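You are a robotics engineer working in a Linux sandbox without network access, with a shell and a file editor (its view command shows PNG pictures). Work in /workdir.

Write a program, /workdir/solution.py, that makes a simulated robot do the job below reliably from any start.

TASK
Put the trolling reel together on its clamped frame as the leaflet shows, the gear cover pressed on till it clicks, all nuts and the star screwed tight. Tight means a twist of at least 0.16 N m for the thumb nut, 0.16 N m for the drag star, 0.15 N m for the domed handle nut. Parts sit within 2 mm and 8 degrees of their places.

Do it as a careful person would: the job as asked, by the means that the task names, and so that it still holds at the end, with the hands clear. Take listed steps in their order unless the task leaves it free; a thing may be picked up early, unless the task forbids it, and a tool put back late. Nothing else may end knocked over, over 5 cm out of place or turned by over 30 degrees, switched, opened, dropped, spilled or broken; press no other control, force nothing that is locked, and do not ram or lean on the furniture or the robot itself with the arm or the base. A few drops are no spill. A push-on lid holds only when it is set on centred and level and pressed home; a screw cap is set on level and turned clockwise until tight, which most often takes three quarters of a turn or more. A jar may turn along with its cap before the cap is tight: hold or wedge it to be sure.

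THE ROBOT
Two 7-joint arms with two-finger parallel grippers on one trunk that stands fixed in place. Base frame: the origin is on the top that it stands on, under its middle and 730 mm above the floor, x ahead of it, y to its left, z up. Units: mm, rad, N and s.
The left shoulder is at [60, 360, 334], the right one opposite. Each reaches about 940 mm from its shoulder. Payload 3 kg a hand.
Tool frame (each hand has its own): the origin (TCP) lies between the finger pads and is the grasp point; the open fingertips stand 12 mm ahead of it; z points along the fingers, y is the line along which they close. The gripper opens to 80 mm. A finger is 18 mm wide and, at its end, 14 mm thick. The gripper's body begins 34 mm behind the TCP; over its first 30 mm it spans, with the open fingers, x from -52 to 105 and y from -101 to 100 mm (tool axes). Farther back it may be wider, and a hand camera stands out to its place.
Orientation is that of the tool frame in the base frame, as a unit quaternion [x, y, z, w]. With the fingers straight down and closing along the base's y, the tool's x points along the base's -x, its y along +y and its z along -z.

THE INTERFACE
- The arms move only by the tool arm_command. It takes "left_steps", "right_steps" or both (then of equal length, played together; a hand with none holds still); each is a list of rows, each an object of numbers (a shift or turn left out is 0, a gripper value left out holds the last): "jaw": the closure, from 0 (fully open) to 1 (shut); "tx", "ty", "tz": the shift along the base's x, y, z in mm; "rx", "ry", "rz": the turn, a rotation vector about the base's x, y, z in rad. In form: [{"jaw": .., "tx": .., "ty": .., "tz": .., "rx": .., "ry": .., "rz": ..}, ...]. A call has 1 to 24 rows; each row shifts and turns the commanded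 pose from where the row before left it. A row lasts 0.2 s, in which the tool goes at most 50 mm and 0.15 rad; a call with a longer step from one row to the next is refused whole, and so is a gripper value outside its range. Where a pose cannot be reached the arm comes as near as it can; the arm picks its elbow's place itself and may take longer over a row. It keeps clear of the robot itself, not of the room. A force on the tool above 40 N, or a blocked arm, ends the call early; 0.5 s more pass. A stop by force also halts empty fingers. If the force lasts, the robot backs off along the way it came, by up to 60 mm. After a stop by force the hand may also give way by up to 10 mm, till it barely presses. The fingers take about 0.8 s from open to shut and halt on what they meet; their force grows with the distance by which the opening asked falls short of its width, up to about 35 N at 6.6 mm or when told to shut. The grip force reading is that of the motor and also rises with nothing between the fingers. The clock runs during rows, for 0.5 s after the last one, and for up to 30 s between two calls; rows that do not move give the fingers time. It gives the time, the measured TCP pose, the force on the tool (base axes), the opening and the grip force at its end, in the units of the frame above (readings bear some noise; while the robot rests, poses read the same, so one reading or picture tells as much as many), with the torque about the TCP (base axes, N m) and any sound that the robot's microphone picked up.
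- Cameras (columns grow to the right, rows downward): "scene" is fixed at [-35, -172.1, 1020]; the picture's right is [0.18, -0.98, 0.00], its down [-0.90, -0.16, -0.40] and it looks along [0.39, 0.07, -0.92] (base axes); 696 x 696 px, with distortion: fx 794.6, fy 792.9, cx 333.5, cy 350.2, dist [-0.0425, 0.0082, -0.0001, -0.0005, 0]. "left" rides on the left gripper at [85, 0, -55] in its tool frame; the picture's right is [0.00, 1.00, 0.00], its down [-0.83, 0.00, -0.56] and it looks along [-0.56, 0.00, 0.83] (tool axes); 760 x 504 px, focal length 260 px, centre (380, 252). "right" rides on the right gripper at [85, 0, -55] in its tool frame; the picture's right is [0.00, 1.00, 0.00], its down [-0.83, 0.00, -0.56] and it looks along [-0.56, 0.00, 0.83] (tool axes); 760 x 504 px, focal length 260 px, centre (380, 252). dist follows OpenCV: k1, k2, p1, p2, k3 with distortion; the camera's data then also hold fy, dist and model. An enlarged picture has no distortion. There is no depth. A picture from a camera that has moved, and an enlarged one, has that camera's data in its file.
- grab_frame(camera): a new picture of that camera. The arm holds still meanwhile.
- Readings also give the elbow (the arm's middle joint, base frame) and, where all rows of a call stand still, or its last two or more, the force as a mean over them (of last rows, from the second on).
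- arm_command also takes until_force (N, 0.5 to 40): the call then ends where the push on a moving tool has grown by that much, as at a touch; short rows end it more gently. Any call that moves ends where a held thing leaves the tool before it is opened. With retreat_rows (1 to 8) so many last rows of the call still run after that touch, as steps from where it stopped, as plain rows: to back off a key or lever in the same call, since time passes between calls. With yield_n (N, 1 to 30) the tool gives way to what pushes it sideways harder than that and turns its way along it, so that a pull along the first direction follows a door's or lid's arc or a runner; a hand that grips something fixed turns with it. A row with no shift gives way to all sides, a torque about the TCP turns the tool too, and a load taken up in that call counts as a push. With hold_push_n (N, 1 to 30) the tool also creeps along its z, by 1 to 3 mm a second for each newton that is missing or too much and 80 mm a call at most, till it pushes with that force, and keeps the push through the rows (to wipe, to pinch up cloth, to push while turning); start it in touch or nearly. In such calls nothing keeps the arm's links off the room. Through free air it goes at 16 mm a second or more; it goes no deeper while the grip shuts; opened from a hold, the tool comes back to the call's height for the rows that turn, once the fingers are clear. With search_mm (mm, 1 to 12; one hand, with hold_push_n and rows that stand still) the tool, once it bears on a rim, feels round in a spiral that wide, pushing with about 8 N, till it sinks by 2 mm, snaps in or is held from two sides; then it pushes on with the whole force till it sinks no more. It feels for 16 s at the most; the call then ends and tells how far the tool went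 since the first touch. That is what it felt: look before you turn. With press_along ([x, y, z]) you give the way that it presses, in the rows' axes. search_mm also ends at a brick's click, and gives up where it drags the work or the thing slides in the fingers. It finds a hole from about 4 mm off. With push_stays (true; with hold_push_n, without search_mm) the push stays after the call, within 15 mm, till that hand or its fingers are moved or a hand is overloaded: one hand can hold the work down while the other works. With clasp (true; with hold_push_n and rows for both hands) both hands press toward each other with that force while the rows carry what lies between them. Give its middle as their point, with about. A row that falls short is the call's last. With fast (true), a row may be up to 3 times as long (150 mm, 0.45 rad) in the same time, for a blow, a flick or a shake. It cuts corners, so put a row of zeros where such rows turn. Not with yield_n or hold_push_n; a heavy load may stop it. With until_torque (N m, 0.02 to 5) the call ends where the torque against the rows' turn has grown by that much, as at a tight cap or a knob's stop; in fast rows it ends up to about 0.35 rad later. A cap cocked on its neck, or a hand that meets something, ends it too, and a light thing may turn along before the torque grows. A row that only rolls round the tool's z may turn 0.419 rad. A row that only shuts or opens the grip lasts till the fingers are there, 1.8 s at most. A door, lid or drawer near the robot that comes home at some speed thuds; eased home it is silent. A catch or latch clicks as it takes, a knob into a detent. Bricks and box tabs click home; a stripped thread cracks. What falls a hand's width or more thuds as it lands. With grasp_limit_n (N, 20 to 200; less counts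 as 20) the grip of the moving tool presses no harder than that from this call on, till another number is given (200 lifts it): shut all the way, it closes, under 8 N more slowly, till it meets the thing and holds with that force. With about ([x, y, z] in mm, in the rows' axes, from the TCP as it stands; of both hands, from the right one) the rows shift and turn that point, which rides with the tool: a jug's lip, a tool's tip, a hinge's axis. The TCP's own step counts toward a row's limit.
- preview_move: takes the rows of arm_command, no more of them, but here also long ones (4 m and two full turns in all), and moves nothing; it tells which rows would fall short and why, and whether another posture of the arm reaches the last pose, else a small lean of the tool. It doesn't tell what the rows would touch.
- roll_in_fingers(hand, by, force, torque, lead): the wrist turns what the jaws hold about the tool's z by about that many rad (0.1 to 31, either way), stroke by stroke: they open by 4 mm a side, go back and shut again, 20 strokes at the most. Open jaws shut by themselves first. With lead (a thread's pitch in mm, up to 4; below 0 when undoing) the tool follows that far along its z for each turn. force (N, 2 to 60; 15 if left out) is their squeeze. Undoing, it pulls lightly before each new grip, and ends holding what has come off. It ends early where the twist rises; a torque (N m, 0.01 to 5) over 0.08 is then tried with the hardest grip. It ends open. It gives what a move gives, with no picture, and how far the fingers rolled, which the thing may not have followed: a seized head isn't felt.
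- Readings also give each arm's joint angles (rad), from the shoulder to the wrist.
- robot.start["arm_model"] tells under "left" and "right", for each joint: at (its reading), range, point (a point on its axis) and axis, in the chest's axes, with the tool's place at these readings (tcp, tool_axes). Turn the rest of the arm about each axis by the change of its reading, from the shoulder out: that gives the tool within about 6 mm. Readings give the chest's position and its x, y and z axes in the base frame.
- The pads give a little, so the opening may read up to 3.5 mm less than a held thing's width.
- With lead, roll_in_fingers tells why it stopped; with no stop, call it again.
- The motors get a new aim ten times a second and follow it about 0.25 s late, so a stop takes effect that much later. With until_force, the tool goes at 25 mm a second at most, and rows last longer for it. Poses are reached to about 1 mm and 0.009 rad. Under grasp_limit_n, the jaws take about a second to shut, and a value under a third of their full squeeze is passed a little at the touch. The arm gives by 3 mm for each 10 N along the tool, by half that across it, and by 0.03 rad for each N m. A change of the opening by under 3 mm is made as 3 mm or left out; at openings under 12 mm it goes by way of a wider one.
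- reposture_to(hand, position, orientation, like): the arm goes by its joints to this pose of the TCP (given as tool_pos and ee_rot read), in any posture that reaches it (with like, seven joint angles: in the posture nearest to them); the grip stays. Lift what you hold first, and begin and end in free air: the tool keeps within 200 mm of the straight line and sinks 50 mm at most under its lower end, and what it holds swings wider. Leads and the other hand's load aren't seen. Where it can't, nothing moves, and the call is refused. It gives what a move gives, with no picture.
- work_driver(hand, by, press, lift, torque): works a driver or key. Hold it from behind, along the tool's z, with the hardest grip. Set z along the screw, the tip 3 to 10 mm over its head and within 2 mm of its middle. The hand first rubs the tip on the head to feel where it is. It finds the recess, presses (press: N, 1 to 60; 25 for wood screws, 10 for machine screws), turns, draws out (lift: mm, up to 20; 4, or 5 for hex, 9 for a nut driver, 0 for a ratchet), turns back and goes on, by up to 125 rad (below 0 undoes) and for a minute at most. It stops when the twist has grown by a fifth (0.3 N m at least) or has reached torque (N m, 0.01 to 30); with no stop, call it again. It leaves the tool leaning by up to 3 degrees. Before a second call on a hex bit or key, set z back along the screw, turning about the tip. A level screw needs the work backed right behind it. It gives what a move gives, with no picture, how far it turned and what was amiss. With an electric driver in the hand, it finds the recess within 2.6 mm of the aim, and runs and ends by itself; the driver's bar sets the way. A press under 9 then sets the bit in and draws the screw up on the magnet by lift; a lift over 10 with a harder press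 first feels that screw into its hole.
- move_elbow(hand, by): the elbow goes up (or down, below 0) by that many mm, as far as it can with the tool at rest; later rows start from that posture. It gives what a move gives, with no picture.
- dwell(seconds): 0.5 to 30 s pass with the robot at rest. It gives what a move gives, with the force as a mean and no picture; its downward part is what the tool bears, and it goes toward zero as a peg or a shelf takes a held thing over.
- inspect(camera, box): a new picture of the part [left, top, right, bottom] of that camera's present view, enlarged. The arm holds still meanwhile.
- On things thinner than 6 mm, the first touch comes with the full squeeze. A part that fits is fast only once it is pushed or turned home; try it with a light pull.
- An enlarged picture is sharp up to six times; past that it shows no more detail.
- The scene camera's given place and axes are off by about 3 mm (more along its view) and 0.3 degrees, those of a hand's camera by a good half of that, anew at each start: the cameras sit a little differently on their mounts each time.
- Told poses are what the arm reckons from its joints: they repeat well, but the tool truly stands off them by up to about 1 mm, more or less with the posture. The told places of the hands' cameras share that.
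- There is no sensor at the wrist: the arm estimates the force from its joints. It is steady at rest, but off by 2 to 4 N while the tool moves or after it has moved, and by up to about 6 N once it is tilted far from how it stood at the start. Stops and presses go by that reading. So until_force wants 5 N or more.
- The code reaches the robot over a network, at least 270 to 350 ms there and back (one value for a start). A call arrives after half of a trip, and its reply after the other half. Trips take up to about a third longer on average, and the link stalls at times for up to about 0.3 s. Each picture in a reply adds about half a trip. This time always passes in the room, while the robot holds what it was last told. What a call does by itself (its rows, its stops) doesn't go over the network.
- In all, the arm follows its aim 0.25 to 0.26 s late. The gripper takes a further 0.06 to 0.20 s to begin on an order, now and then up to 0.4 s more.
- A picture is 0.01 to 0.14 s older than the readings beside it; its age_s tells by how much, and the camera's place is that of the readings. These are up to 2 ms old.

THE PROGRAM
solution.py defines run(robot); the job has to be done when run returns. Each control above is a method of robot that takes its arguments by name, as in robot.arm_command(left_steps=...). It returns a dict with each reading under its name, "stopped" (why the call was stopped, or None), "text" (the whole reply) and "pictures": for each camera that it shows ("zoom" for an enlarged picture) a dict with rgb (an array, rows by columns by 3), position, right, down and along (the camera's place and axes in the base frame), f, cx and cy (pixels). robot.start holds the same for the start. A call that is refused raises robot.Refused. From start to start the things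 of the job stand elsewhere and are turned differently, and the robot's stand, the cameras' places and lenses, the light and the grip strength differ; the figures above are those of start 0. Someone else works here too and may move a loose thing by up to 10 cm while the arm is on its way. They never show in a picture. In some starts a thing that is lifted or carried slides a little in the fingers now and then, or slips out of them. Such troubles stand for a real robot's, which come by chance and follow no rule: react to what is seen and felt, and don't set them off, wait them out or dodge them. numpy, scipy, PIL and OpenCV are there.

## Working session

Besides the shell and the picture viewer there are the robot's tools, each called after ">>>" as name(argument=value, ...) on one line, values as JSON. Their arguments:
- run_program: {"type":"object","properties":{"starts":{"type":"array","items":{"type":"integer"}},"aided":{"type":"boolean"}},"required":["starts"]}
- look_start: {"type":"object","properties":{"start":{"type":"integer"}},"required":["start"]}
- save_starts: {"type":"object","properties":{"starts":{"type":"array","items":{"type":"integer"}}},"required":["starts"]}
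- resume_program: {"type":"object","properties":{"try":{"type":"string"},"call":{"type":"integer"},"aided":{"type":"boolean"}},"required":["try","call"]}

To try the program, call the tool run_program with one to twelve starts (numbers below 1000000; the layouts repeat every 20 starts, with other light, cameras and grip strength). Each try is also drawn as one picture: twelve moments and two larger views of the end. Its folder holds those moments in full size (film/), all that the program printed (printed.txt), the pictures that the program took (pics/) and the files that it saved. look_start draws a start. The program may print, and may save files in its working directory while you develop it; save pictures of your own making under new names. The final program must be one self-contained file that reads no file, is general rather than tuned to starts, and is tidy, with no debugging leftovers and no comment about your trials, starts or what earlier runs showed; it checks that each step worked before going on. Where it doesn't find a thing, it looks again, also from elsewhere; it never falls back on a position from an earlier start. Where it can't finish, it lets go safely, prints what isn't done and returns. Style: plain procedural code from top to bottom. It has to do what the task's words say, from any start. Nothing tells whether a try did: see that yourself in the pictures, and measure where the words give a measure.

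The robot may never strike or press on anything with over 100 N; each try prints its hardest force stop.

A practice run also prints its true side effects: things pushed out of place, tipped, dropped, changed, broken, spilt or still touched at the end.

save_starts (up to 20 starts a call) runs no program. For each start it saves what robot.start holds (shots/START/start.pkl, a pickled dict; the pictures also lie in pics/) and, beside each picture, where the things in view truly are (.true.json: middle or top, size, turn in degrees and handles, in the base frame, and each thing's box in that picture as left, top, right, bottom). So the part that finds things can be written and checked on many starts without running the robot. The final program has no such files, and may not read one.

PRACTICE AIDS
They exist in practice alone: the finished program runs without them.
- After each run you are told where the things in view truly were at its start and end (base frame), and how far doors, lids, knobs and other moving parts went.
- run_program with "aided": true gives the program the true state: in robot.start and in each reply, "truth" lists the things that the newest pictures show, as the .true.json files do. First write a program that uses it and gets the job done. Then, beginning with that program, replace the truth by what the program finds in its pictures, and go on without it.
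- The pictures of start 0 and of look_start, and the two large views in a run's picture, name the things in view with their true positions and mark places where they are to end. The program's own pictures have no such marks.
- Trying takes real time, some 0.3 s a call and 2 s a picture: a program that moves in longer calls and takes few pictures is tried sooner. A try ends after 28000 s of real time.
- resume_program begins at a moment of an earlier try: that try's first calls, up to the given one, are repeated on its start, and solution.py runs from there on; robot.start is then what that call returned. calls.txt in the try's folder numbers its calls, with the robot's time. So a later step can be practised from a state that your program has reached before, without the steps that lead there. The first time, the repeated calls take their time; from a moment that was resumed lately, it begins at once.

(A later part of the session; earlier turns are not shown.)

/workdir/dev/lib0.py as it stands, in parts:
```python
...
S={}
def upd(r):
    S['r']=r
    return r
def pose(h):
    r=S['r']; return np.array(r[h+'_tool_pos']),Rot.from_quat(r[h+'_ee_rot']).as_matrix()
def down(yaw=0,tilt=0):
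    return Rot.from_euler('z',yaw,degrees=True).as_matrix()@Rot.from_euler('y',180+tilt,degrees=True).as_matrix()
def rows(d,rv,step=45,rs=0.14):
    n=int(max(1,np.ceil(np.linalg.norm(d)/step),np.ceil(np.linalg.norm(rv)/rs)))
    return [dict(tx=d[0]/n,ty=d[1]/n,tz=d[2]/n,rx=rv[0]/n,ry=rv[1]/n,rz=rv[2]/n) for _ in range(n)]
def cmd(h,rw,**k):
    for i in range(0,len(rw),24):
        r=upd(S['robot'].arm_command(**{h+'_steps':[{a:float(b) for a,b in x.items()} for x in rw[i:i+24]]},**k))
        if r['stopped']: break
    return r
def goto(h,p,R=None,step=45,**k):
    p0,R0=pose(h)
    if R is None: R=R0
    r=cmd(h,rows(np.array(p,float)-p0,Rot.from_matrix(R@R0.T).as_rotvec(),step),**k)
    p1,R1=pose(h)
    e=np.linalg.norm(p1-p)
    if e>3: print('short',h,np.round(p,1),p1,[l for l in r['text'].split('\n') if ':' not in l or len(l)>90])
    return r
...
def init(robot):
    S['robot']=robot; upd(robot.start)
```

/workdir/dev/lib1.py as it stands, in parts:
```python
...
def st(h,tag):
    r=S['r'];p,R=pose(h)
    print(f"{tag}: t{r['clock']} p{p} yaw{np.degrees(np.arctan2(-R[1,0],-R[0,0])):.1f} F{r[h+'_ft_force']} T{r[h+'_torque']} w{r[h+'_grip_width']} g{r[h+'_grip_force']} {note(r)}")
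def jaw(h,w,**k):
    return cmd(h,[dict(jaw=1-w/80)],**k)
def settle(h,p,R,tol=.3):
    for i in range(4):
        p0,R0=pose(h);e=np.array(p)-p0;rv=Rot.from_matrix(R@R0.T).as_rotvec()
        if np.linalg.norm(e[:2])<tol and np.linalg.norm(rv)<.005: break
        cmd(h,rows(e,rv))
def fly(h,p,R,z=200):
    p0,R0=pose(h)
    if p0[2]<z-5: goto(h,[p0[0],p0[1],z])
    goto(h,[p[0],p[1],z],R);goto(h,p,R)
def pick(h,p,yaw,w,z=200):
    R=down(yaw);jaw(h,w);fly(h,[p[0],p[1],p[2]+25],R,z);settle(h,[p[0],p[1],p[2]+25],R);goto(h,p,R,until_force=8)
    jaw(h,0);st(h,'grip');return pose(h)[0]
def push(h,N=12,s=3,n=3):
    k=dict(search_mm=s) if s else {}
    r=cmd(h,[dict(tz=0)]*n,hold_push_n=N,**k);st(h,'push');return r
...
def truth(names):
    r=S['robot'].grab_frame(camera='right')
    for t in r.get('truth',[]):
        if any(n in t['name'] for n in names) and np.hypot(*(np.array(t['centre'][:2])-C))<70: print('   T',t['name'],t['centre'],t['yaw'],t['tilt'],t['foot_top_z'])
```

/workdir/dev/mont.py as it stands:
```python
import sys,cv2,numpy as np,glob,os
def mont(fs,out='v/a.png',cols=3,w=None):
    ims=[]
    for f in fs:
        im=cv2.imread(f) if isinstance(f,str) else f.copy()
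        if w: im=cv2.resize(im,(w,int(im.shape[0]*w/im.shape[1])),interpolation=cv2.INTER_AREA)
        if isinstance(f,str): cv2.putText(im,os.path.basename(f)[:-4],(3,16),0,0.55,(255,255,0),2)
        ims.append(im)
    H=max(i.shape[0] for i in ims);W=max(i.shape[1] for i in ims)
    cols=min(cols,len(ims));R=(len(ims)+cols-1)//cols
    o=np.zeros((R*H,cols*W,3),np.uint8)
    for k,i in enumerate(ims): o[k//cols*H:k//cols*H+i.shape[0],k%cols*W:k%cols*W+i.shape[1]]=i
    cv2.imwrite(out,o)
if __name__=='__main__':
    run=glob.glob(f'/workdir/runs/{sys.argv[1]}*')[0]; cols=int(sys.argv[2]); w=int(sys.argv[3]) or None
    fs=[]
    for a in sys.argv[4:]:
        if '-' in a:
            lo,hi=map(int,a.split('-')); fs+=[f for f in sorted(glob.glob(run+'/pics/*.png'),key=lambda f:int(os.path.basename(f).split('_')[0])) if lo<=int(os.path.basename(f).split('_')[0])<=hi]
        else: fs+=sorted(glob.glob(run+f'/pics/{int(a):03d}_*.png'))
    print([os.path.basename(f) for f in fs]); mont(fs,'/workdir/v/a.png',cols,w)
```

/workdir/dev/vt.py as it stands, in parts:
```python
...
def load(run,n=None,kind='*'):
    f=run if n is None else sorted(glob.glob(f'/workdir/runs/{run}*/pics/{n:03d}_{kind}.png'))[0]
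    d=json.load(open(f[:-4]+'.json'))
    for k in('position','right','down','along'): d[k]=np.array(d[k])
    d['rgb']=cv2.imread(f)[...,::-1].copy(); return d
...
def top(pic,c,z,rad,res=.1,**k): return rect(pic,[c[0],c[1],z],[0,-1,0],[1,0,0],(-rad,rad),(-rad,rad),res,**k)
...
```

```bash
cd /workdir; cat runs/007_start1/printed.txt | cut -c1-300 | head -32; tail -12 runs/007_start1/calls.txt
```

```text
FOOT
grip: t14.5 p[485.9 151.6  59.7] yaw41.0 F[0.2, 1.5, 0.5] T[-0.06, -0.13, 0.14] w33.8 g39.4 
over: t20.5 p[289.  -25.1 153.7] yaw-0.1 F[-0.9, 1.1, -0.3] T[0.01, -0.31, 0.08] w33.8 g39.4 
down: t22.1 p[288.9 -24.7 141.5] yaw0.0 F[-1.0, 0.9, 0.5] T[-0.09, -0.41, 0.01] w33.8 g38.9 stopped in row 2 (right hand): UF
push: t28.2 p[289.4 -24.8  81.1] yaw-0.1 F[-0.5, 0.5, 0.5] T[0.04, -0.12, 0.1] w33.8 g38.9 the right tool went since the first touch: [0.2, -0.2, -60.5] | stopped in row 3 (right hand): it sank and bears again, or is held from two sides
PILLAR
grip: t41.7 p[415.2 100.1  60.4] yaw-0.5 F[0.1, -0.3, 0.8] T[0.11, -0.27, 0.05] w11.3 g38.5 
over: t50.0 p[349.3  24.9 154.3] yaw0.3 F[-2.1, 1.4, -1.0] T[-0.42, -0.5, 0.14] w11.3 g38.8 
down: t54.0 p[348.5  25.8  82.1] yaw0.3 F[0.2, -0.3, -0.5] T[-0.2, -0.25, -0.27] w11.3 g38.8 stopped in row 8 (right hand): UF
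push: t59.7 p[349.2  25.1  82. ] yaw0.3 F[-0.8, -0.2, -0.3] T[-0.02, -0.13, -0.15] w11.3 g39.4 the right tool went since the first touch: [0.2, -1.0, -0.1] | stopped in row 3 (right hand): it sank and bears again, or is held from two sides
PILLAR
grip: t73.6 p[414.7 164.7  59.5] yaw0.0 F[-1.0, -0.4, 0.1] T[-0.14, -0.43, -0.14] w11.3 g39.2 
over: t82.4 p[349.  -73.8 153.6] yaw0.1 F[-0.6, 0.3, 0.7] T[-0.15, -0.38, -0.26] w10.6 g38.7 
down: t84.1 p[349.  -74.  140.2] yaw0.1 F[-0.1, 1.8, 0.2] T[-0.12, -0.11, -0.02] w10.6 g38.7 stopped in row 3 (right hand): UF
push: t93.9 p[349.1 -74.9  80.5] yaw-0.1 F[-1.2, 0.6, -0.9] T[-0.19, -0.24, -0.08] w10.6 g39.4 the right tool went since the first touch: [-0.3, -0.6, 0.1] | stopped in row 3 (right hand): it sank and bears again, or is held from two sides
   T reel pillar [349.0, 25.0, 58.0] -90.0 0 [30.0, 86.0]
   T reel pillar [348.0, -75.0, 58.0] -68.0 0 [30.0, 86.0]
   T reel foot [284.0, -25.0, 58.0] -90.0 0 [30.0, 86.0]
SPOOL
grip: t109.7 p[ 449.2 -329.9   94. ] yaw-0.1 F[-1.6, 1.5, 0.4] T[-0.23, -0.58, -0.03] w9.6 g38.4 
over: t118.9 p[340.3 -25.2 113.6] yaw0.1 F[-0.5, -1.1, 5.0] T[-0.1, -0.24, 0.08] w9.6 g39.0 
down: t120.1 p[340.3 -25.3 113.4] yaw0.1 F[-0.5, -0.2, -2.6] T[-0.07, -0.12, -0.07] w9.6 g39.0 stopped in row 2 (right hand): UF
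push: t124.0 p[339.  -24.  104.4] yaw-0.0 F[-0.5, 0.3, -1.6] T[-0.24, -0.18, -0.04] w9.6 g38.9 the right tool went since the first touch: [-1.4, 1.2, -9.0] | stopped in row 3 (right hand): it sank and bears again, or is held from two sides
   T wound reel spool [340.0, -25.0, 67.0] -90.0 0 [21.0, 113.0]
PLATE
grip: t137.6 p[ 469.1 -182.2   55.6] yaw6.7 F[-0.7, 0.5, 0.8] T[-0.08, -0.12, -0.11] w9.6 g39.1 
over: t146.2 p[370.9 -25.2 160.7] yaw-0.2 F[-2.4, 1.4, -1.3] T[-0.14, -0.64, 0.06] w9.6 g38.3 
down: t148.6 p[371.1 -24.4 132.7] yaw-0.2 F[-2.4, 0.9, -0.3] T[-0.05, -0.55, -0.1] w9.6 g39.0 stopped in row 4 (right hand): UF
push: t165.9 p[372.2 -24.1 132.4] yaw1.8 F[-2.6, -4.6, 8.8] T[-0.3, -0.39, 0.07] w9.6 g38.7 the right tool went since the first touch: [0.8, 0.2, -0.7]
   T wound reel spool [340.0, -25.0, 67.0] -90.0 0 [21.0, 113.0]
   T reel head plate [340.0, -25.0, 121.0] -90.0 0 [86.0, 156.0]
NUT
114 190.1 s arm_command
115 191.3 s arm_command
116 196.1 s arm_command
117 196.4 s grab_frame
118 244.2 s roll_in_fingers
119 244.5 s grab_frame
120 308.4 s roll_in_fingers
121 308.6 s grab_frame
122 371.8 s roll_in_fingers
123 372.1 s grab_frame
124 383.6 s roll_in_fingers
125 383.9 s grab_frame
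```

```bash
cd /workdir
cat > dev/e5.py <<'E'
def turn(h,deg,dz=0,step=.4,**k):
    n=int(np.ceil(abs(np.radians(deg))/step));return cmd(h,[dict(rz=np.radians(deg)/n,tz=dz/n)]*n,**k)
def yawof(h):
    R=pose(h)[1];return np.degrees(np.arctan2(-R[1,0],-R[0,0]))
def run(robot):
    init(robot)
    h='right'
    for i in range(26):
        d=np.radians(58-yawof(h));p=pose(h)[0]
        cmd(h,[dict(jaw=1-29/80)]+[dict(rz=d/6)]*6+[dict(jaw=1)],grasp_limit_n=20)
        t0=S['r']['right_torque'][2]
        r=turn(h,-116,0,.35,until_torque=0.25);st(h,f'stroke{i} t0 {t0}')
        cmd(h,[dict(tz=-0.28)])
        if i%4==3: truth(['nut'])
        if r['stopped']:
            truth(['nut'])
            r=upd(robot.dwell(seconds=.5));st(h,'dwell')
            if yawof(h)>30: break
    for k in range(8):
        turn(h,-3);st(h,'more')
    truth(['nut'])
    cmd(h,[dict(jaw=1)],grasp_limit_n=200)
    for k in range(8):
        turn(h,-3);st(h,'hard')
    truth(['nut'])
E
cat dev/lib0.py dev/lib1.py dev/e5.py > solution.py
```

```text
(no output)
```

>>> resume_program(try="007_start1", call=116, aided=true)

```text
start 1: the program ran to its end; ended at 260 s after 42 calls; force stops 0; side effects: reel nut2 is still touched; picture: runs/008_start1/film.png
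truly, at the start (base frame, mm): reel pillar middle [415.0, 100.0, 36.0], turned -90.0 degrees; reel pillar middle [415.0, 165.0, 36.0], turned -90.0 degrees; reel foot middle [482.0, 148.0, 36.0], turned -49.0 degrees; wound reel spool middle [450.0, -330.0, 56.0], turned -90.0 degrees; reel head plate middle [440.0, -186.0, 43.0], turned -83.0 degrees; small pinion middle [489.0, 227.0, 7.0], turned 89.0 degrees; main gear middle [330.0, -347.0, 19.0], turned -90.0 degrees; black drag washer middle [350.0, 100.0, 19.0], turned -90.0 degrees; steel washer middle [374.0, 161.0, 9.0], turned -89.0 degrees; white spacer sleeve middle [275.0, -269.0, 16.0], turned 80.0 degrees; reel handle middle [239.0, -47.0, 15.0], turned -88.0 degrees; thumb nut middle [256.0, 151.0, 15.0], turned -130.0 degrees; thumb nut middle [207.0, 240.0, 7.0], turned -47.0 degrees; thumb nut middle [170.0, 59.0, 7.0], turned -86.0 degrees; gear cover middle [119.0, -97.0, 12.0], turned 79.0 degrees; drag star middle [330.0, -260.0, 19.0], turned -90.0 degrees
truly, at the end (base frame, mm): reel pillar middle [349.0, 25.0, 58.0], turned -90.0 degrees; reel pillar middle [348.0, -75.0, 58.0], turned -68.0 degrees; reel foot middle [284.0, -25.0, 58.0], turned -90.0 degrees; wound reel spool middle [340.0, -25.0, 67.0], turned -90.0 degrees; reel head plate middle [340.0, -25.0, 121.0], turned -90.0 degrees; small pinion middle [489.0, 227.0, 7.0], turned 89.0 degrees; main gear middle [330.0, -347.0, 19.0], turned -90.0 degrees; black drag washer middle [350.0, 100.0, 19.0], turned -90.0 degrees; steel washer middle [374.0, 161.0, 9.0], turned -89.0 degrees; white spacer sleeve middle [275.0, -269.0, 16.0], turned 80.0 degrees; reel handle middle [239.0, -47.0, 15.0], turned -88.0 degrees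; thumb nut middle [256.0, 151.0, 15.0], turned -130.0 degrees; thumb nut middle [207.0, 240.0, 7.0], turned -47.0 degrees; thumb nut middle [289.0, -25.0, 104.0], turned 18.0 degrees; gear cover middle [119.0, -97.0, 12.0], turned 79.0 degrees; drag star middle [330.0, -260.0, 19.0], turned -90.0 degrees
9, -0.26, 0.0] w21.1 g18.4 
stroke3 t0 -0.08: t223.9 p[288.5 -25.  113.3] yaw-57.9 F[-1.2, 1.3, 0.8] T[-0.19, -0.15, -0.06] w21.1 g18.0 
   T thumb nut [289.0, -25.0, 105.0] 171.0 0 [98.0, 112.0]
stroke4 t0 -0.11: t231.6 p[288.9 -24.9 112.6] yaw-32.9 F[-0.1, 0.4, -1.1] T[-0.11, -0.14, -0.1] w21.1 g18.5 stopped in row 6 (right hand): the torque grew by the amount asked
   T thumb nut [289.0, -25.0, 105.0] 80.0 0 [98.0, 112.0]
dwell: t234.3 p[288.9 -24.9 112.6] yaw-32.9 F[0.1, 0.4, -1.0] T[-0.11, -0.14, -0.09] w21.1 g18.5 
stroke5 t0 -0.2: t239.1 p[288.7 -24.4 112. ] yaw45.6 F[0.1, 0.9, -0.3] T[-0.16, -0.2, -0.01] w21.1 g18.5 stopped in row 2 (right hand): the torque grew by the amount asked
   T thumb nut [289.0, -25.0, 105.0] 66.0 0 [98.0, 112.0]
dwell: t241.8 p[288.7 -24.4 112. ] yaw45.4 F[-0.4, 0.8, -0.2] T[-0.12, -0.2, -0.01] w21.1 g19.2 
more: t242.8 p[288.7 -24.5 111.9] yaw42.3 F[0.4, 0.8, 0.0] T[-0.09, -0.15, -0.01] w21.1 g18.8 
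more: t243.7 p[288.7 -24.5 111.9] yaw39.2 F[0.4, 0.9, 0.4] T[-0.02, -0.17, 0.05] w21.1 g18.5 
more: t244.7 p[288.7 -24.5 111.9] yaw36.2 F[0.0, 0.6, 0.3] T[-0.13, -0.25, -0.02] w21.1 g18.8 
more: t245.7 p[288.7 -24.5 111.9] yaw33.5 F[-0.2, 0.1, 1.0] T[-0.05, -0.23, -0.09] w21.1 g18.6 
more: t246.7 p[288.8 -24.5 111.9] yaw30.3 F[-0.1, -0.2, 0.4] T[-0.07, -0.24, -0.05] w21.1 g19.0 
more: t247.7 p[288.8 -24.6 111.9] yaw27.4 F[-0.5, 0.1, 0.1] T[-0.21, -0.26, -0.04] w21.1 g17.8 
more: t248.6 p[288.8 -24.6 111.9] yaw24.3 F[0.1, 0.5, -0.2] T[-0.34, -0.23, 0.08] w21.1 g18.9 
more: t249.6 p[288.8 -24.6 111.9] yaw21.3 F[-0.6, 0.6, -0.1] T[-0.21, -0.38, -0.03] w21.1 g18.4 
   T thumb nut [289.0, -25.0, 104.0] 42.0 0 [97.0, 111.0]
hard: t252.5 p[288.8 -24.6 111.9] yaw18.3 F[-0.8, 1.6, -1.2] T[-0.31, -0.26, -0.07] w20.6 g37.6 
hard: t253.5 p[288.8 -24.6 111.9] yaw15.5 F[-1.5, 1.0, -0.3] T[-0.24, -0.32, -0.08] w20.6 g37.4 
hard: t254.5 p[288.8 -24.7 111.9] yaw12.2 F[-1.5, 1.1, -0.1] T[-0.24, -0.59, -0.14] w20.6 g37.8 
hard: t255.4 p[288.8 -24.7 111.9] yaw9.1 F[-1.5, 0.9, -0.2] T[-0.13, -0.28, -0.12] w20.6 g37.2 
hard: t256.4 p[288.8 -24.7 111.9] yaw6.3 F[-1.5, 0.9, -0.6] T[-0.12, -0.28, -0.01] w20.6 g37.6 
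hard: t257.4 p[288.8 -24.7 111.8] yaw3.1 F[-0.8, 1.7, -0.4] T[-0.3, -0.3, 0.19] w20.6 g37.7 
hard: t258.4 p[288.8 -24.8 111.8] yaw0.5 F[-0.7, 1.1, -0.4] T[-0.33, -0.2, 0.1] w20.6 g37.9 
hard: t259.4 p[288.8 -24.8 111.8] yaw-2.7 F[-0.3, 0.8, -1.0] T[-0.31, -0.31, 0.19] w20.6 g37.5 
   T thumb nut [289.0, -25.0, 104.0] 18.0 0 [97.0, 111.0]
```

```bash
cd /workdir; ls runs; cat runs/008*/printed.txt | cut -c1-300 | head -34
```

```text
002_start0
003_start0
004_start16
005_start1
006_start1
007_start1
008_start1
stroke0 t0 0.11: t202.4 p[288.7 -25.2 113.5] yaw-57.6 F[-2.2, 0.7, 0.4] T[-0.38, -0.36, 0.11] w20.9 g18.4 
stroke1 t0 -0.07: t209.8 p[289.  -25.4 113.2] yaw-57.9 F[-1.5, -2.7, 0.8] T[-0.16, -0.39, 0.11] w20.9 g19.1 
stroke2 t0 0.09: t217.0 p[288.7 -25.1 112.9] yaw-58.1 F[-0.6, -1.5, 0.9] T[-0.29, -0.26, 0.0] w21.1 g18.4 
stroke3 t0 -0.08: t223.9 p[288.5 -25.  113.3] yaw-57.9 F[-1.2, 1.3, 0.8] T[-0.19, -0.15, -0.06] w21.1 g18.0 
   T thumb nut [289.0, -25.0, 105.0] 171.0 0 [98.0, 112.0]
stroke4 t0 -0.11: t231.6 p[288.9 -24.9 112.6] yaw-32.9 F[-0.1, 0.4, -1.1] T[-0.11, -0.14, -0.1] w21.1 g18.5 stopped in row 6 (right hand): the torque grew by the amount asked
   T thumb nut [289.0, -25.0, 105.0] 80.0 0 [98.0, 112.0]
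dwell: t234.3 p[288.9 -24.9 112.6] yaw-32.9 F[0.1, 0.4, -1.0] T[-0.11, -0.14, -0.09] w21.1 g18.5 
stroke5 t0 -0.2: t239.1 p[288.7 -24.4 112. ] yaw45.6 F[0.1, 0.9, -0.3] T[-0.16, -0.2, -0.01] w21.1 g18.5 stopped in row 2 (right hand): the torque grew by the amount asked
   T thumb nut [289.0, -25.0, 105.0] 66.0 0 [98.0, 112.0]
dwell: t241.8 p[288.7 -24.4 112. ] yaw45.4 F[-0.4, 0.8, -0.2] T[-0.12, -0.2, -0.01] w21.1 g19.2 
more: t242.8 p[288.7 -24.5 111.9] yaw42.3 F[0.4, 0.8, 0.0] T[-0.09, -0.15, -0.01] w21.1 g18.8 
more: t243.7 p[288.7 -24.5 111.9] yaw39.2 F[0.4, 0.9, 0.4] T[-0.02, -0.17, 0.05] w21.1 g18.5 
more: t244.7 p[288.7 -24.5 111.9] yaw36.2 F[0.0, 0.6, 0.3] T[-0.13, -0.25, -0.02] w21.1 g18.8 
more: t245.7 p[288.7 -24.5 111.9] yaw33.5 F[-0.2, 0.1, 1.0] T[-0.05, -0.23, -0.09] w21.1 g18.6 
more: t246.7 p[288.8 -24.5 111.9] yaw30.3 F[-0.1, -0.2, 0.4] T[-0.07, -0.24, -0.05] w21.1 g19.0 
more: t247.7 p[288.8 -24.6 111.9] yaw27.4 F[-0.5, 0.1, 0.1] T[-0.21, -0.26, -0.04] w21.1 g17.8 
more: t248.6 p[288.8 -24.6 111.9] yaw24.3 F[0.1, 0.5, -0.2] T[-0.34, -0.23, 0.08] w21.1 g18.9 
more: t249.6 p[288.8 -24.6 111.9] yaw21.3 F[-0.6, 0.6, -0.1] T[-0.21, -0.38, -0.03] w21.1 g18.4 
   T thumb nut [289.0, -25.0, 104.0] 42.0 0 [97.0, 111.0]
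hard: t252.5 p[288.8 -24.6 111.9] yaw18.3 F[-0.8, 1.6, -1.2] T[-0.31, -0.26, -0.07] w20.6 g37.6 
hard: t253.5 p[288.8 -24.6 111.9] yaw15.5 F[-1.5, 1.0, -0.3] T[-0.24, -0.32, -0.08] w20.6 g37.4 
hard: t254.5 p[288.8 -24.7 111.9] yaw12.2 F[-1.5, 1.1, -0.1] T[-0.24, -0.59, -0.14] w20.6 g37.8 
hard: t255.4 p[288.8 -24.7 111.9] yaw9.1 F[-1.5, 0.9, -0.2] T[-0.13, -0.28, -0.12] w20.6 g37.2 
hard: t256.4 p[288.8 -24.7 111.9] yaw6.3 F[-1.5, 0.9, -0.6] T[-0.12, -0.28, -0.01] w20.6 g37.6 
hard: t257.4 p[288.8 -24.7 111.8] yaw3.1 F[-0.8, 1.7, -0.4] T[-0.3, -0.3, 0.19] w20.6 g37.7 
hard: t258.4 p[288.8 -24.8 111.8] yaw0.5 F[-0.7, 1.1, -0.4] T[-0.33, -0.2, 0.1] w20.6 g37.9 
hard: t259.4 p[288.8 -24.8 111.8] yaw-2.7 F[-0.3, 0.8, -1.0] T[-0.31, -0.31, 0.19] w20.6 g37.5 
   T thumb nut [289.0, -25.0, 104.0] 18.0 0 [97.0, 111.0]
```

```bash
cd /workdir; cat > dev/e5.py <<'E'
def turn(h,deg,dz=0,step=.4,**k):
    n=int(np.ceil(abs(np.radians(deg))/step));return cmd(h,[dict(rz=np.radians(deg)/n,tz=dz/n)]*n,**k)
def yawof(h):
    R=pose(h)[1];return np.degrees(np.arctan2(-R[1,0],-R[0,0]))
def regrip(h,lim):
    d=np.radians(58-yawof(h))
    cmd(h,[dict(jaw=1-29/80)]+[dict(rz=d/6)]*6+[dict(jaw=1)],grasp_limit_n=lim)
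def run(robot):
    init(robot)
    h='right'
    for i in range(21):
        regrip(h,200 if i<15 else 20)
        t0=S['r']['right_torque'][2]
        r=turn(h,-116,-.26,.41);st(h,f'stroke{i} t0 {t0}')
        if i>13: truth(['nut'])
    regrip(h,20);st(h,'regrip')
    for k in range(6):
        turn(h,-2);st(h,'more')
    truth(['nut'])
    regrip(h,200);st(h,'regrip')
    for k in range(8):
        turn(h,-2);st(h,'hard')
    truth(['nut'])
    turn(h,-60);st(h,'hard');truth(['nut'])
E
cat dev/lib0.py dev/lib1.py dev/e5.py > solution.py
```

```text
(no output)
```

>>> resume_program(try="007_start1", call=116, aided=true)

```text
start 1: the program crashed; ended at 287 s after 38 calls; force stops 3, the hardest at 50 N; side effects: reel head is still touched; picture: runs/009_start1/film.png
truly, at the start (base frame, mm): reel pillar middle [415.0, 100.0, 36.0], turned -90.0 degrees; reel pillar middle [415.0, 165.0, 36.0], turned -90.0 degrees; reel foot middle [482.0, 148.0, 36.0], turned -49.0 degrees; wound reel spool middle [450.0, -330.0, 56.0], turned -90.0 degrees; reel head plate middle [440.0, -186.0, 43.0], turned -83.0 degrees; small pinion middle [489.0, 227.0, 7.0], turned 89.0 degrees; main gear middle [330.0, -347.0, 19.0], turned -90.0 degrees; black drag washer middle [350.0, 100.0, 19.0], turned -90.0 degrees; steel washer middle [374.0, 161.0, 9.0], turned -89.0 degrees; white spacer sleeve middle [275.0, -269.0, 16.0], turned 80.0 degrees; reel handle middle [239.0, -47.0, 15.0], turned -88.0 degrees; thumb nut middle [256.0, 151.0, 15.0], turned -130.0 degrees; thumb nut middle [207.0, 240.0, 7.0], turned -47.0 degrees; thumb nut middle [170.0, 59.0, 7.0], turned -86.0 degrees; gear cover middle [119.0, -97.0, 12.0], turned 79.0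 degrees; drag star middle [330.0, -260.0, 19.0], turned -90.0 degrees
truly, at the end (base frame, mm): reel pillar middle [348.0, 25.0, 58.0], turned -89.0 degrees; reel foot middle [284.0, -25.0, 58.0], turned -90.0 degrees; wound reel spool middle [340.0, -25.0, 67.0], turned -90.0 degrees; reel head plate middle [340.0, -26.0, 121.0], turned -90.0 degrees; small pinion middle [489.0, 227.0, 7.0], turned 89.0 degrees; main gear middle [330.0, -347.0, 19.0], turned -90.0 degrees; black drag washer middle [350.0, 100.0, 19.0], turned -90.0 degrees; steel washer middle [374.0, 161.0, 9.0], turned -89.0 degrees; white spacer sleeve middle [275.0, -269.0, 16.0], turned 80.0 degrees; reel handle middle [239.0, -47.0, 15.0], turned -88.0 degrees; thumb nut middle [256.0, 151.0, 15.0], turned -130.0 degrees; thumb nut middle [207.0, 240.0, 7.0], turned -47.0 degrees; thumb nut middle [289.0, -25.0, 102.0], turned -30.0 degrees; gear cover middle [119.0, -97.0, 12.0], turned 79.0 degrees; drag star middle [330.0, -260.0, 19.0], turned -90.0 degrees; domed handle nut middle [171.0, -176.0, 9.0], turned 150.0 degrees
4.9, 0.3, 1.4] T[0.19, -0.35, 0.12] w21.1 g39.0 
stroke7 t0 0.14: t238.1 p[288.8 -25.1 110.9] yaw-58.6 F[-1.1, -4.9, 3.6] T[-0.01, -0.3, -0.03] w20.9 g39.3 
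stroke8 t0 -0.01: t243.4 p[288.5 -24.9 110.5] yaw-57.7 F[-3.9, -0.1, 3.5] T[-0.08, -0.2, 0.07] w20.6 g38.8 
stroke9 t0 0.06: t248.8 p[288.9 -25.4 109.2] yaw-58.2 F[-1.4, -3.0, 2.2] T[-0.1, -0.35, -0.13] w20.9 g39.3 
stroke10 t0 -0.02: t254.2 p[288.4 -25.1 108.4] yaw-57.9 F[-1.3, 0.5, 0.4] T[-0.12, -0.55, -0.02] w20.9 g38.9 
stroke11 t0 -0.05: t259.2 p[288.9 -25.2 108.4] yaw-58.2 F[-0.2, -3.2, -0.1] T[-0.07, -0.25, 0.0] w20.9 g38.4 
stroke12 t0 0.04: t264.6 p[288.7 -25.2 107.4] yaw-57.6 F[-1.1, -0.5, -1.0] T[-0.06, -0.37, 0.01] w20.9 g38.5 
stroke13 t0 -0.12: t269.7 p[288.8 -25.5 108.1] yaw-58.2 F[-2.1, -2.6, 3.7] T[-0.21, -0.33, 0.05] w21.1 g39.5 
stroke14 t0 -0.13: t275.1 p[288.4 -24.8 106.6] yaw-57.6 F[-3.1, 1.5, 1.1] T[-0.09, -0.2, -0.11] w21.1 g38.7 
   T thumb nut [289.0, -25.0, 102.0] -30.0 0 [95.0, 109.0]
stroke15 t0 -0.04: t281.5 p[289.7 -24.5 106.1] yaw-73.6 F[-0.9, 1.0, 2.5] T[-0.05, -0.24, 0.08] w29.0 g0.1 
   T thumb nut [289.0, -25.0, 102.0] -30.0 0 [95.0, 109.0]
stroke16 t0 -0.09: t286.5 p[288.2 -10.6 108.4] yaw-86.3 F[-0.4, 1.8, 1.3] T[-0.18, -0.19, -0.06] w29.0 g0.1 stopped in row 5 (right hand): the force on the tool passed its limit at 50 N (the readings are from after the stop)
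   T thumb nut [289.0, -25.0, 102.0] -30.0 0 [95.0, 109.0]
Traceback (most recent call last):
  File "solution.py", line 89, in run
    regrip(h,200 if i<15 else 20)
    ~~~~~~^^^^^^^^^^^^^^^^^^^^^^^
  File "solution.py", line 84, in regrip
    cmd(h,[dict(jaw=1-29/80)]+[dict(rz=d/6)]*6+[dict(jaw=1)],grasp_limit_n=lim)
    ~~~^^^^^^^^^^^^^^^^^^^^^^^^^^^^^^^^^^^^^^^^^^^^^^^^^^^^^^^^^^^^^^^^^^^^^^^^
  File "solution.py", line 16, in cmd
    r=upd(S['robot'].arm_command(**{h+'_steps':[{a:float(b) for a,b in x.items()} for x in rw[i:i+24]]},**k))
          ~~~~~~~~~~~~~~~~~~~~~~^^^^^^^^^^^^^^^^^^^^^^^^^^^^^^^^^^^^^^^^^^^^^^^^^^^^^^^^^^^^^^^^^^^^^^^^^^^^
Refused: row 2 steps farther than a row can; nothing moved
```

```bash
cd /workdir; cat runs/009*/printed.txt | cut -c1-300 | head -36 | tail -26
```

```text
stroke10 t0 -0.02: t254.2 p[288.4 -25.1 108.4] yaw-57.9 F[-1.3, 0.5, 0.4] T[-0.12, -0.55, -0.02] w20.9 g38.9 
stroke11 t0 -0.05: t259.2 p[288.9 -25.2 108.4] yaw-58.2 F[-0.2, -3.2, -0.1] T[-0.07, -0.25, 0.0] w20.9 g38.4 
stroke12 t0 0.04: t264.6 p[288.7 -25.2 107.4] yaw-57.6 F[-1.1, -0.5, -1.0] T[-0.06, -0.37, 0.01] w20.9 g38.5 
stroke13 t0 -0.12: t269.7 p[288.8 -25.5 108.1] yaw-58.2 F[-2.1, -2.6, 3.7] T[-0.21, -0.33, 0.05] w21.1 g39.5 
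stroke14 t0 -0.13: t275.1 p[288.4 -24.8 106.6] yaw-57.6 F[-3.1, 1.5, 1.1] T[-0.09, -0.2, -0.11] w21.1 g38.7 
   T thumb nut [289.0, -25.0, 102.0] -30.0 0 [95.0, 109.0]
stroke15 t0 -0.04: t281.5 p[289.7 -24.5 106.1] yaw-73.6 F[-0.9, 1.0, 2.5] T[-0.05, -0.24, 0.08] w29.0 g0.1 
   T thumb nut [289.0, -25.0, 102.0] -30.0 0 [95.0, 109.0]
stroke16 t0 -0.09: t286.5 p[288.2 -10.6 108.4] yaw-86.3 F[-0.4, 1.8, 1.3] T[-0.18, -0.19, -0.06] w29.0 g0.1 stopped in row 5 (right hand): the force on the tool passed its limit at 50 N (the readings are from after the stop)
   T thumb nut [289.0, -25.0, 102.0] -30.0 0 [95.0, 109.0]
Traceback (most recent call last):
  File "solution.py", line 89, in run
    regrip(h,200 if i<15 else 20)
    ~~~~~~^^^^^^^^^^^^^^^^^^^^^^^
  File "solution.py", line 84, in regrip
    cmd(h,[dict(jaw=1-29/80)]+[dict(rz=d/6)]*6+[dict(jaw=1)],grasp_limit_n=lim)
    ~~~^^^^^^^^^^^^^^^^^^^^^^^^^^^^^^^^^^^^^^^^^^^^^^^^^^^^^^^^^^^^^^^^^^^^^^^^
  File "solution.py", line 16, in cmd
    r=upd(S['robot'].arm_command(**{h+'_steps':[{a:float(b) for a,b in x.items()} for x in rw[i:i+24]]},**k))
          ~~~~~~~~~~~~~~~~~~~~~~^^^^^^^^^^^^^^^^^^^^^^^^^^^^^^^^^^^^^^^^^^^^^^^^^^^^^^^^^^^^^^^^^^^^^^^^^^^^
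```

```bash
cd /workdir; python3 - <<'E'
s=open('dev/e5.py').read()
s=s.replace("""    cmd(h,[dict(jaw=1-29/80)]+[dict(rz=d/6)]*6+[dict(jaw=1)],grasp_limit_n=lim)""","""    e=np.array([288.8,-24.9,113])-pose(h)[0]
    cmd(h,[dict(jaw=1-29/80),dict(tx=e[0],ty=e[1],tz=e[2])]+[dict(rz=d/6)]*6+[dict(jaw=1)],grasp_limit_n=lim)""")
s=s.replace("i<15","i<16").replace("range(21)","range(22)").replace("i>13","i>15")
open('dev/e5.py','w').write(s)
E
cat dev/lib0.py dev/lib1.py dev/e5.py > solution.py
```

```text
(no output)
```

>>> resume_program(try="007_start1", call=116, aided=true)

```text
start 1: the program ran to its end; ended at 349 s after 70 calls; force stops 0; side effects: reel nut2 is still touched; picture: runs/010_start1/film.png
truly, at the start (base frame, mm): reel pillar middle [415.0, 100.0, 36.0], turned -90.0 degrees; reel pillar middle [415.0, 165.0, 36.0], turned -90.0 degrees; reel foot middle [482.0, 148.0, 36.0], turned -49.0 degrees; wound reel spool middle [450.0, -330.0, 56.0], turned -90.0 degrees; reel head plate middle [440.0, -186.0, 43.0], turned -83.0 degrees; small pinion middle [489.0, 227.0, 7.0], turned 89.0 degrees; main gear middle [330.0, -347.0, 19.0], turned -90.0 degrees; black drag washer middle [350.0, 100.0, 19.0], turned -90.0 degrees; steel washer middle [374.0, 161.0, 9.0], turned -89.0 degrees; white spacer sleeve middle [275.0, -269.0, 16.0], turned 80.0 degrees; reel handle middle [239.0, -47.0, 15.0], turned -88.0 degrees; thumb nut middle [256.0, 151.0, 15.0], turned -130.0 degrees; thumb nut middle [207.0, 240.0, 7.0], turned -47.0 degrees; thumb nut middle [170.0, 59.0, 7.0], turned -86.0 degrees; gear cover middle [119.0, -97.0, 12.0], turned 79.0 degrees; drag star middle [330.0, -260.0, 19.0], turned -90.0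 degrees
truly, at the end (base frame, mm): reel pillar middle [349.0, 25.0, 58.0], turned -90.0 degrees; reel foot middle [284.0, -25.0, 58.0], turned -90.0 degrees; wound reel spool middle [340.0, -25.0, 67.0], turned -90.0 degrees; reel head plate middle [340.0, -25.0, 121.0], turned -90.0 degrees; small pinion middle [489.0, 227.0, 7.0], turned 89.0 degrees; main gear middle [330.0, -347.0, 19.0], turned -90.0 degrees; black drag washer middle [350.0, 100.0, 19.0], turned -90.0 degrees; steel washer middle [374.0, 161.0, 9.0], turned -89.0 degrees; white spacer sleeve middle [275.0, -269.0, 16.0], turned 80.0 degrees; reel handle middle [239.0, -47.0, 15.0], turned -88.0 degrees; thumb nut middle [256.0, 151.0, 15.0], turned -130.0 degrees; thumb nut middle [207.0, 240.0, 7.0], turned -47.0 degrees; thumb nut middle [289.0, -25.0, 101.0], turned -88.0 degrees; gear cover middle [119.0, -97.0, 12.0], turned 79.0 degrees; drag star middle [330.0, -260.0, 19.0], turned -90.0 degrees; domed handle nut middle [171.0, -176.0, 9.0], turned 150.0 degrees
, 101.0] 77.0 0 [94.0, 108.0]
stroke18 t0 0.06: t304.4 p[288.4 -24.4 112.7] yaw-58.0 F[-2.9, -10.1, 2.7] T[-0.22, -0.32, 0.03] w21.1 g18.6 
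   T thumb nut [289.0, -25.0, 101.0] -43.0 0 [94.0, 108.0]
stroke19 t0 0.05: t310.8 p[288.  -23.5 111.7] yaw-58.0 F[-4.2, -5.8, 0.9] T[-0.22, -0.2, -0.18] w21.1 g18.9 
   T thumb nut [289.0, -25.0, 101.0] -76.0 0 [94.0, 108.0]
stroke20 t0 -0.05: t317.3 p[288.4 -24.2 114.1] yaw-58.3 F[-4.2, -6.5, 4.3] T[-0.22, -0.18, 0.09] w20.9 g18.3 
   T thumb nut [289.0, -25.0, 101.0] -77.0 0 [94.0, 108.0]
stroke21 t0 0.02: t324.0 p[288.9 -25.6 111. ] yaw-58.2 F[-5.7, -4.4, -0.3] T[-0.32, -0.38, 0.05] w21.1 g18.0 
   T thumb nut [289.0, -25.0, 101.0] -77.0 0 [94.0, 108.0]
regrip: t328.6 p[289.7 -22.2 113.4] yaw58.4 F[-3.3, 1.7, 0.9] T[-0.08, -0.32, 0.01] w20.9 g19.1 
more: t329.7 p[289.9 -22.1 113.4] yaw56.6 F[0.2, 4.2, -0.9] T[-0.14, -0.3, 0.1] w20.9 g18.8 
more: t330.7 p[289.9 -22.2 113.4] yaw54.5 F[0.0, 0.6, -1.0] T[-0.12, -0.32, 0.31] w20.9 g18.9 
more: t331.7 p[290.  -22.3 113.4] yaw52.6 F[0.9, 0.3, -0.9] T[-0.11, -0.24, 0.26] w21.1 g19.8 
more: t332.7 p[290.1 -22.3 113.4] yaw50.7 F[0.7, -0.1, -0.7] T[-0.19, -0.07, 0.16] w21.1 g19.5 
more: t333.7 p[290.2 -22.3 113.4] yaw48.7 F[0.2, 0.5, -1.0] T[-0.12, 0.02, 0.24] w21.1 g20.1 
more: t334.6 p[290.4 -22.5 113.4] yaw46.8 F[-0.2, 1.0, -1.4] T[-0.17, -0.12, 0.27] w21.1 g20.2 
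   T thumb nut [289.0, -25.0, 101.0] -77.0 0 [94.0, 108.0]
regrip: t338.4 p[288.7 -24.6 113.3] yaw57.6 F[-2.5, 1.7, -0.1] T[-0.08, -0.17, -0.04] w20.6 g39.2 
hard: t339.4 p[288.5 -24.8 113.3] yaw55.9 F[-1.7, 2.8, 0.0] T[-0.05, -0.3, 0.09] w20.6 g38.8 
hard: t340.4 p[288.5 -24.8 113.3] yaw54.3 F[-3.9, 1.3, 0.2] T[0.05, -0.06, 0.24] w20.6 g38.9 
hard: t341.4 p[288.6 -24.7 113.3] yaw52.4 F[-4.3, 0.7, 0.4] T[0.05, -0.07, 0.26] w20.6 g38.8 
hard: t342.4 p[288.6 -24.7 113.2] yaw50.2 F[-0.6, 0.0, 0.4] T[0.03, 0.04, 0.24] w20.6 g39.4 
hard: t343.4 p[288.5 -24.8 113.2] yaw48.3 F[-0.3, -0.2, 0.6] T[-0.14, -0.05, 0.49] w20.6 g38.9 
hard: t344.3 p[288.6 -24.7 113.2] yaw46.1 F[-0.5, 0.0, 0.5] T[-0.05, -0.08, 0.55] w20.6 g38.9 
hard: t345.3 p[288.6 -24.7 113.2] yaw44.2 F[-0.8, 0.7, 0.7] T[-0.2, -0.24, 0.32] w20.6 g38.8 
hard: t346.3 p[288.6 -24.7 113.2] yaw42.2 F[-0.9, -0.5, 0.9] T[-0.17, -0.26, 0.18] w20.9 g38.6 
   T thumb nut [289.0, -25.0, 101.0] -86.0 0 [94.0, 108.0]
hard: t348.1 p[288.6 -24.8 113.2] yaw-17.9 F[-1.2, -0.8, 1.9] T[-0.08, -0.23, 0.31] w20.6 g38.4 
   T thumb nut [289.0, -25.0, 101.0] -88.0 0 [94.0, 108.0]
```

```bash
cd /workdir; cat runs/010*/printed.txt | cut -c1-300 | head -36 | tail -22
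```

```text
stroke14 t0 0.0: t279.9 p[289.6 -26.7 112.7] yaw-58.3 F[0.2, -13.5, 5.4] T[-0.17, -0.29, -0.06] w21.1 g39.3 
stroke15 t0 0.22: t285.7 p[290.  -26.8 112.1] yaw-57.8 F[3.2, -20.9, 4.1] T[-0.27, -0.41, -0.12] w20.6 g38.7 
stroke16 t0 -0.01: t291.7 p[287.5 -23.1 111.5] yaw-57.9 F[-0.4, -11.0, 0.7] T[-0.07, -0.42, 0.0] w21.1 g17.6 
   T thumb nut [289.0, -25.0, 102.0] -163.0 0 [95.0, 109.0]
stroke17 t0 0.1: t298.2 p[288.6 -25.  113. ] yaw-57.8 F[0.5, -9.7, 1.6] T[-0.51, -0.17, 0.07] w21.1 g17.8 
   T thumb nut [289.0, -25.0, 101.0] 77.0 0 [94.0, 108.0]
stroke18 t0 0.06: t304.4 p[288.4 -24.4 112.7] yaw-58.0 F[-2.9, -10.1, 2.7] T[-0.22, -0.32, 0.03] w21.1 g18.6 
   T thumb nut [289.0, -25.0, 101.0] -43.0 0 [94.0, 108.0]
stroke19 t0 0.05: t310.8 p[288.  -23.5 111.7] yaw-58.0 F[-4.2, -5.8, 0.9] T[-0.22, -0.2, -0.18] w21.1 g18.9 
   T thumb nut [289.0, -25.0, 101.0] -76.0 0 [94.0, 108.0]
stroke20 t0 -0.05: t317.3 p[288.4 -24.2 114.1] yaw-58.3 F[-4.2, -6.5, 4.3] T[-0.22, -0.18, 0.09] w20.9 g18.3 
   T thumb nut [289.0, -25.0, 101.0] -77.0 0 [94.0, 108.0]
stroke21 t0 0.02: t324.0 p[288.9 -25.6 111. ] yaw-58.2 F[-5.7, -4.4, -0.3] T[-0.32, -0.38, 0.05] w21.1 g18.0 
   T thumb nut [289.0, -25.0, 101.0] -77.0 0 [94.0, 108.0]
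regrip: t328.6 p[289.7 -22.2 113.4] yaw58.4 F[-3.3, 1.7, 0.9] T[-0.08, -0.32, 0.01] w20.9 g19.1 
more: t329.7 p[289.9 -22.1 113.4] yaw56.6 F[0.2, 4.2, -0.9] T[-0.14, -0.3, 0.1] w20.9 g18.8 
more: t330.7 p[289.9 -22.2 113.4] yaw54.5 F[0.0, 0.6, -1.0] T[-0.12, -0.32, 0.31] w20.9 g18.9 
more: t331.7 p[290.  -22.3 113.4] yaw52.6 F[0.9, 0.3, -0.9] T[-0.11, -0.24, 0.26] w21.1 g19.8 
more: t332.7 p[290.1 -22.3 113.4] yaw50.7 F[0.7, -0.1, -0.7] T[-0.19, -0.07, 0.16] w21.1 g19.5 
more: t333.7 p[290.2 -22.3 113.4] yaw48.7 F[0.2, 0.5, -1.0] T[-0.12, 0.02, 0.24] w21.1 g20.1 
more: t334.6 p[290.4 -22.5 113.4] yaw46.8 F[-0.2, 1.0, -1.4] T[-0.17, -0.12, 0.27] w21.1 g20.2 
   T thumb nut [289.0, -25.0, 101.0] -77.0 0 [94.0, 108.0]
```

```bash
cd /workdir
cat > dev/e6.py <<'E'
def turn(h,deg,dz=0,step=.4,**k):
    n=int(np.ceil(abs(np.radians(deg))/step));return cmd(h,[dict(rz=np.radians(deg)/n,tz=dz/n)]*n,**k)
def yawof(h):
    R=pose(h)[1];return np.degrees(np.arctan2(-R[1,0],-R[0,0]))
def thread(h,xy,zb,zin,zrel,w,z=215,yaw=0):
    R=down(yaw);fly(h,[xy[0],xy[1],zin+4],R,z);settle(h,[xy[0],xy[1],zin+4],R);st(h,'over')
    r=cmd(h,rows(np.array([0,0,zrel-zin-4]),np.zeros(3),10),until_force=7);st(h,'down')
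    if r['stopped']:
        r=cmd(h,[dict(tz=0)]*2,hold_push_n=8,search_mm=2);st(h,'search')
    if w:
        jaw(h,w);cmd(h,rows(np.array([0,0,z-pose(h)[0][2]]),np.zeros(3)))
def run(robot):
    init(robot)
    h='right';SH=C+[30,0]
    jaw(h,40);goto(h,pose(h)[0]+[0,0,100])
    print('GEAR');g=pick(h,[330,-347,30],0,60,215);thread(h,SH,0,156+g[2]-14,125,54);truth(['gear'])
    print('PINION');g=pick(h,[489,227,19],0,36,215);thread(h,C,0,113+g[2],125,26);truth(['pinion'])
    print('BLACK');g=pick(h,[350,100,27],90,50,215);thread(h,SH,0,156+g[2]-17,125,46);truth(['black'])
    print('STEEL');R=down(0);jaw(h,42);fly(h,[374,161,40],R,215);settle(h,[374,161,40],R);goto(h,[374,161,17],R,until_force=6);st(h,'touch');jaw(h,0);st(h,'grip');g=pose(h)[0]
    thread(h,SH,0,156+g[2]-8,125,42);truth(['steel'])
    print('SLEEVE');g=pick(h,[275,-269,26],0,36,215);thread(h,SH,0,156+g[2]-8,111+g[2]-8,26);truth(['sleeve'])
    print('COVER');a=np.radians(79-90);g=pick(h,[119-8.2*np.cos(a),-97-8.2*np.sin(a),30],-11,70,215);robot.grab_frame(camera=h);truth(['cover'])
    thread(h,SH,0,156+g[2],125,0,yaw=-180+0);truth(['cover'])
E
python3 - <<'E'
import sys;sys.path.insert(0,'dev')
from vt import *
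p=load('shots/1/pics/000_scene.png');cv2.imwrite('v/a.png',top(p,(119,-97),24,60,.3,gamma=.6,step=10))
E
```

```text
(no output)
```

View /workdir/v/a.png

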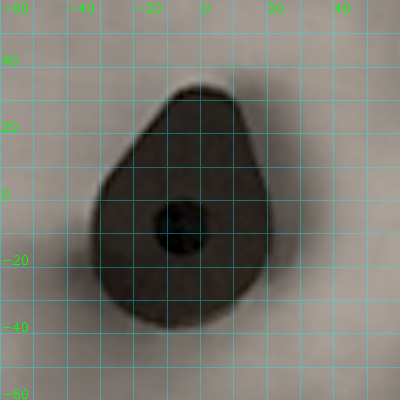

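```bash
cd /workdir; python3 - <<'E'
s=open('dev/e6.py').read()
i=s.index("    print('COVER')")
s=s[:i]+"""    print('COVER');a=np.radians(79-90);goto(h,[250,-60,215],down(85));g=pick(h,[119-8.2*np.cos(a),-97-8.2*np.sin(a),30],169,70,215)
    goto(h,[250,-60,215],down(85)) if 0 else goto(h,pose(h)[0]+[0,0,185]);goto(h,[250,-60,215],down(85))
    thread(h,SH,0,156+g[2],125,0,yaw=0);truth(['cover'])
    r=cmd(h,[dict(tz=-1)]*6,until_force=15);st(h,'press');truth(['cover'])
    jaw(h,70);goto(h,pose(h)[0]+[0,0,20]);jaw(h,24);truth(['cover'])
    r=cmd(h,[dict(tz=-3)]*8,until_force=6);st(h,'touch')
    for N in (10,20,30):
        push(h,N,0,5);truth(['cover'])
    goto(h,pose(h)[0]+[0,0,85])
    print('STAR');g=pick(h,[330,-260,30],90,62,215);thread(h,SH,0,156+g[2]-14,127+g[2]-14,0,yaw=90);truth(['star'])
"""
open('dev/e6.py','w').write(s)
E
cat dev/lib0.py dev/lib1.py dev/e6.py > solution.py; tail -1 runs/010_start1/calls.txt
```

```text
186 348.4 s grab_frame
```

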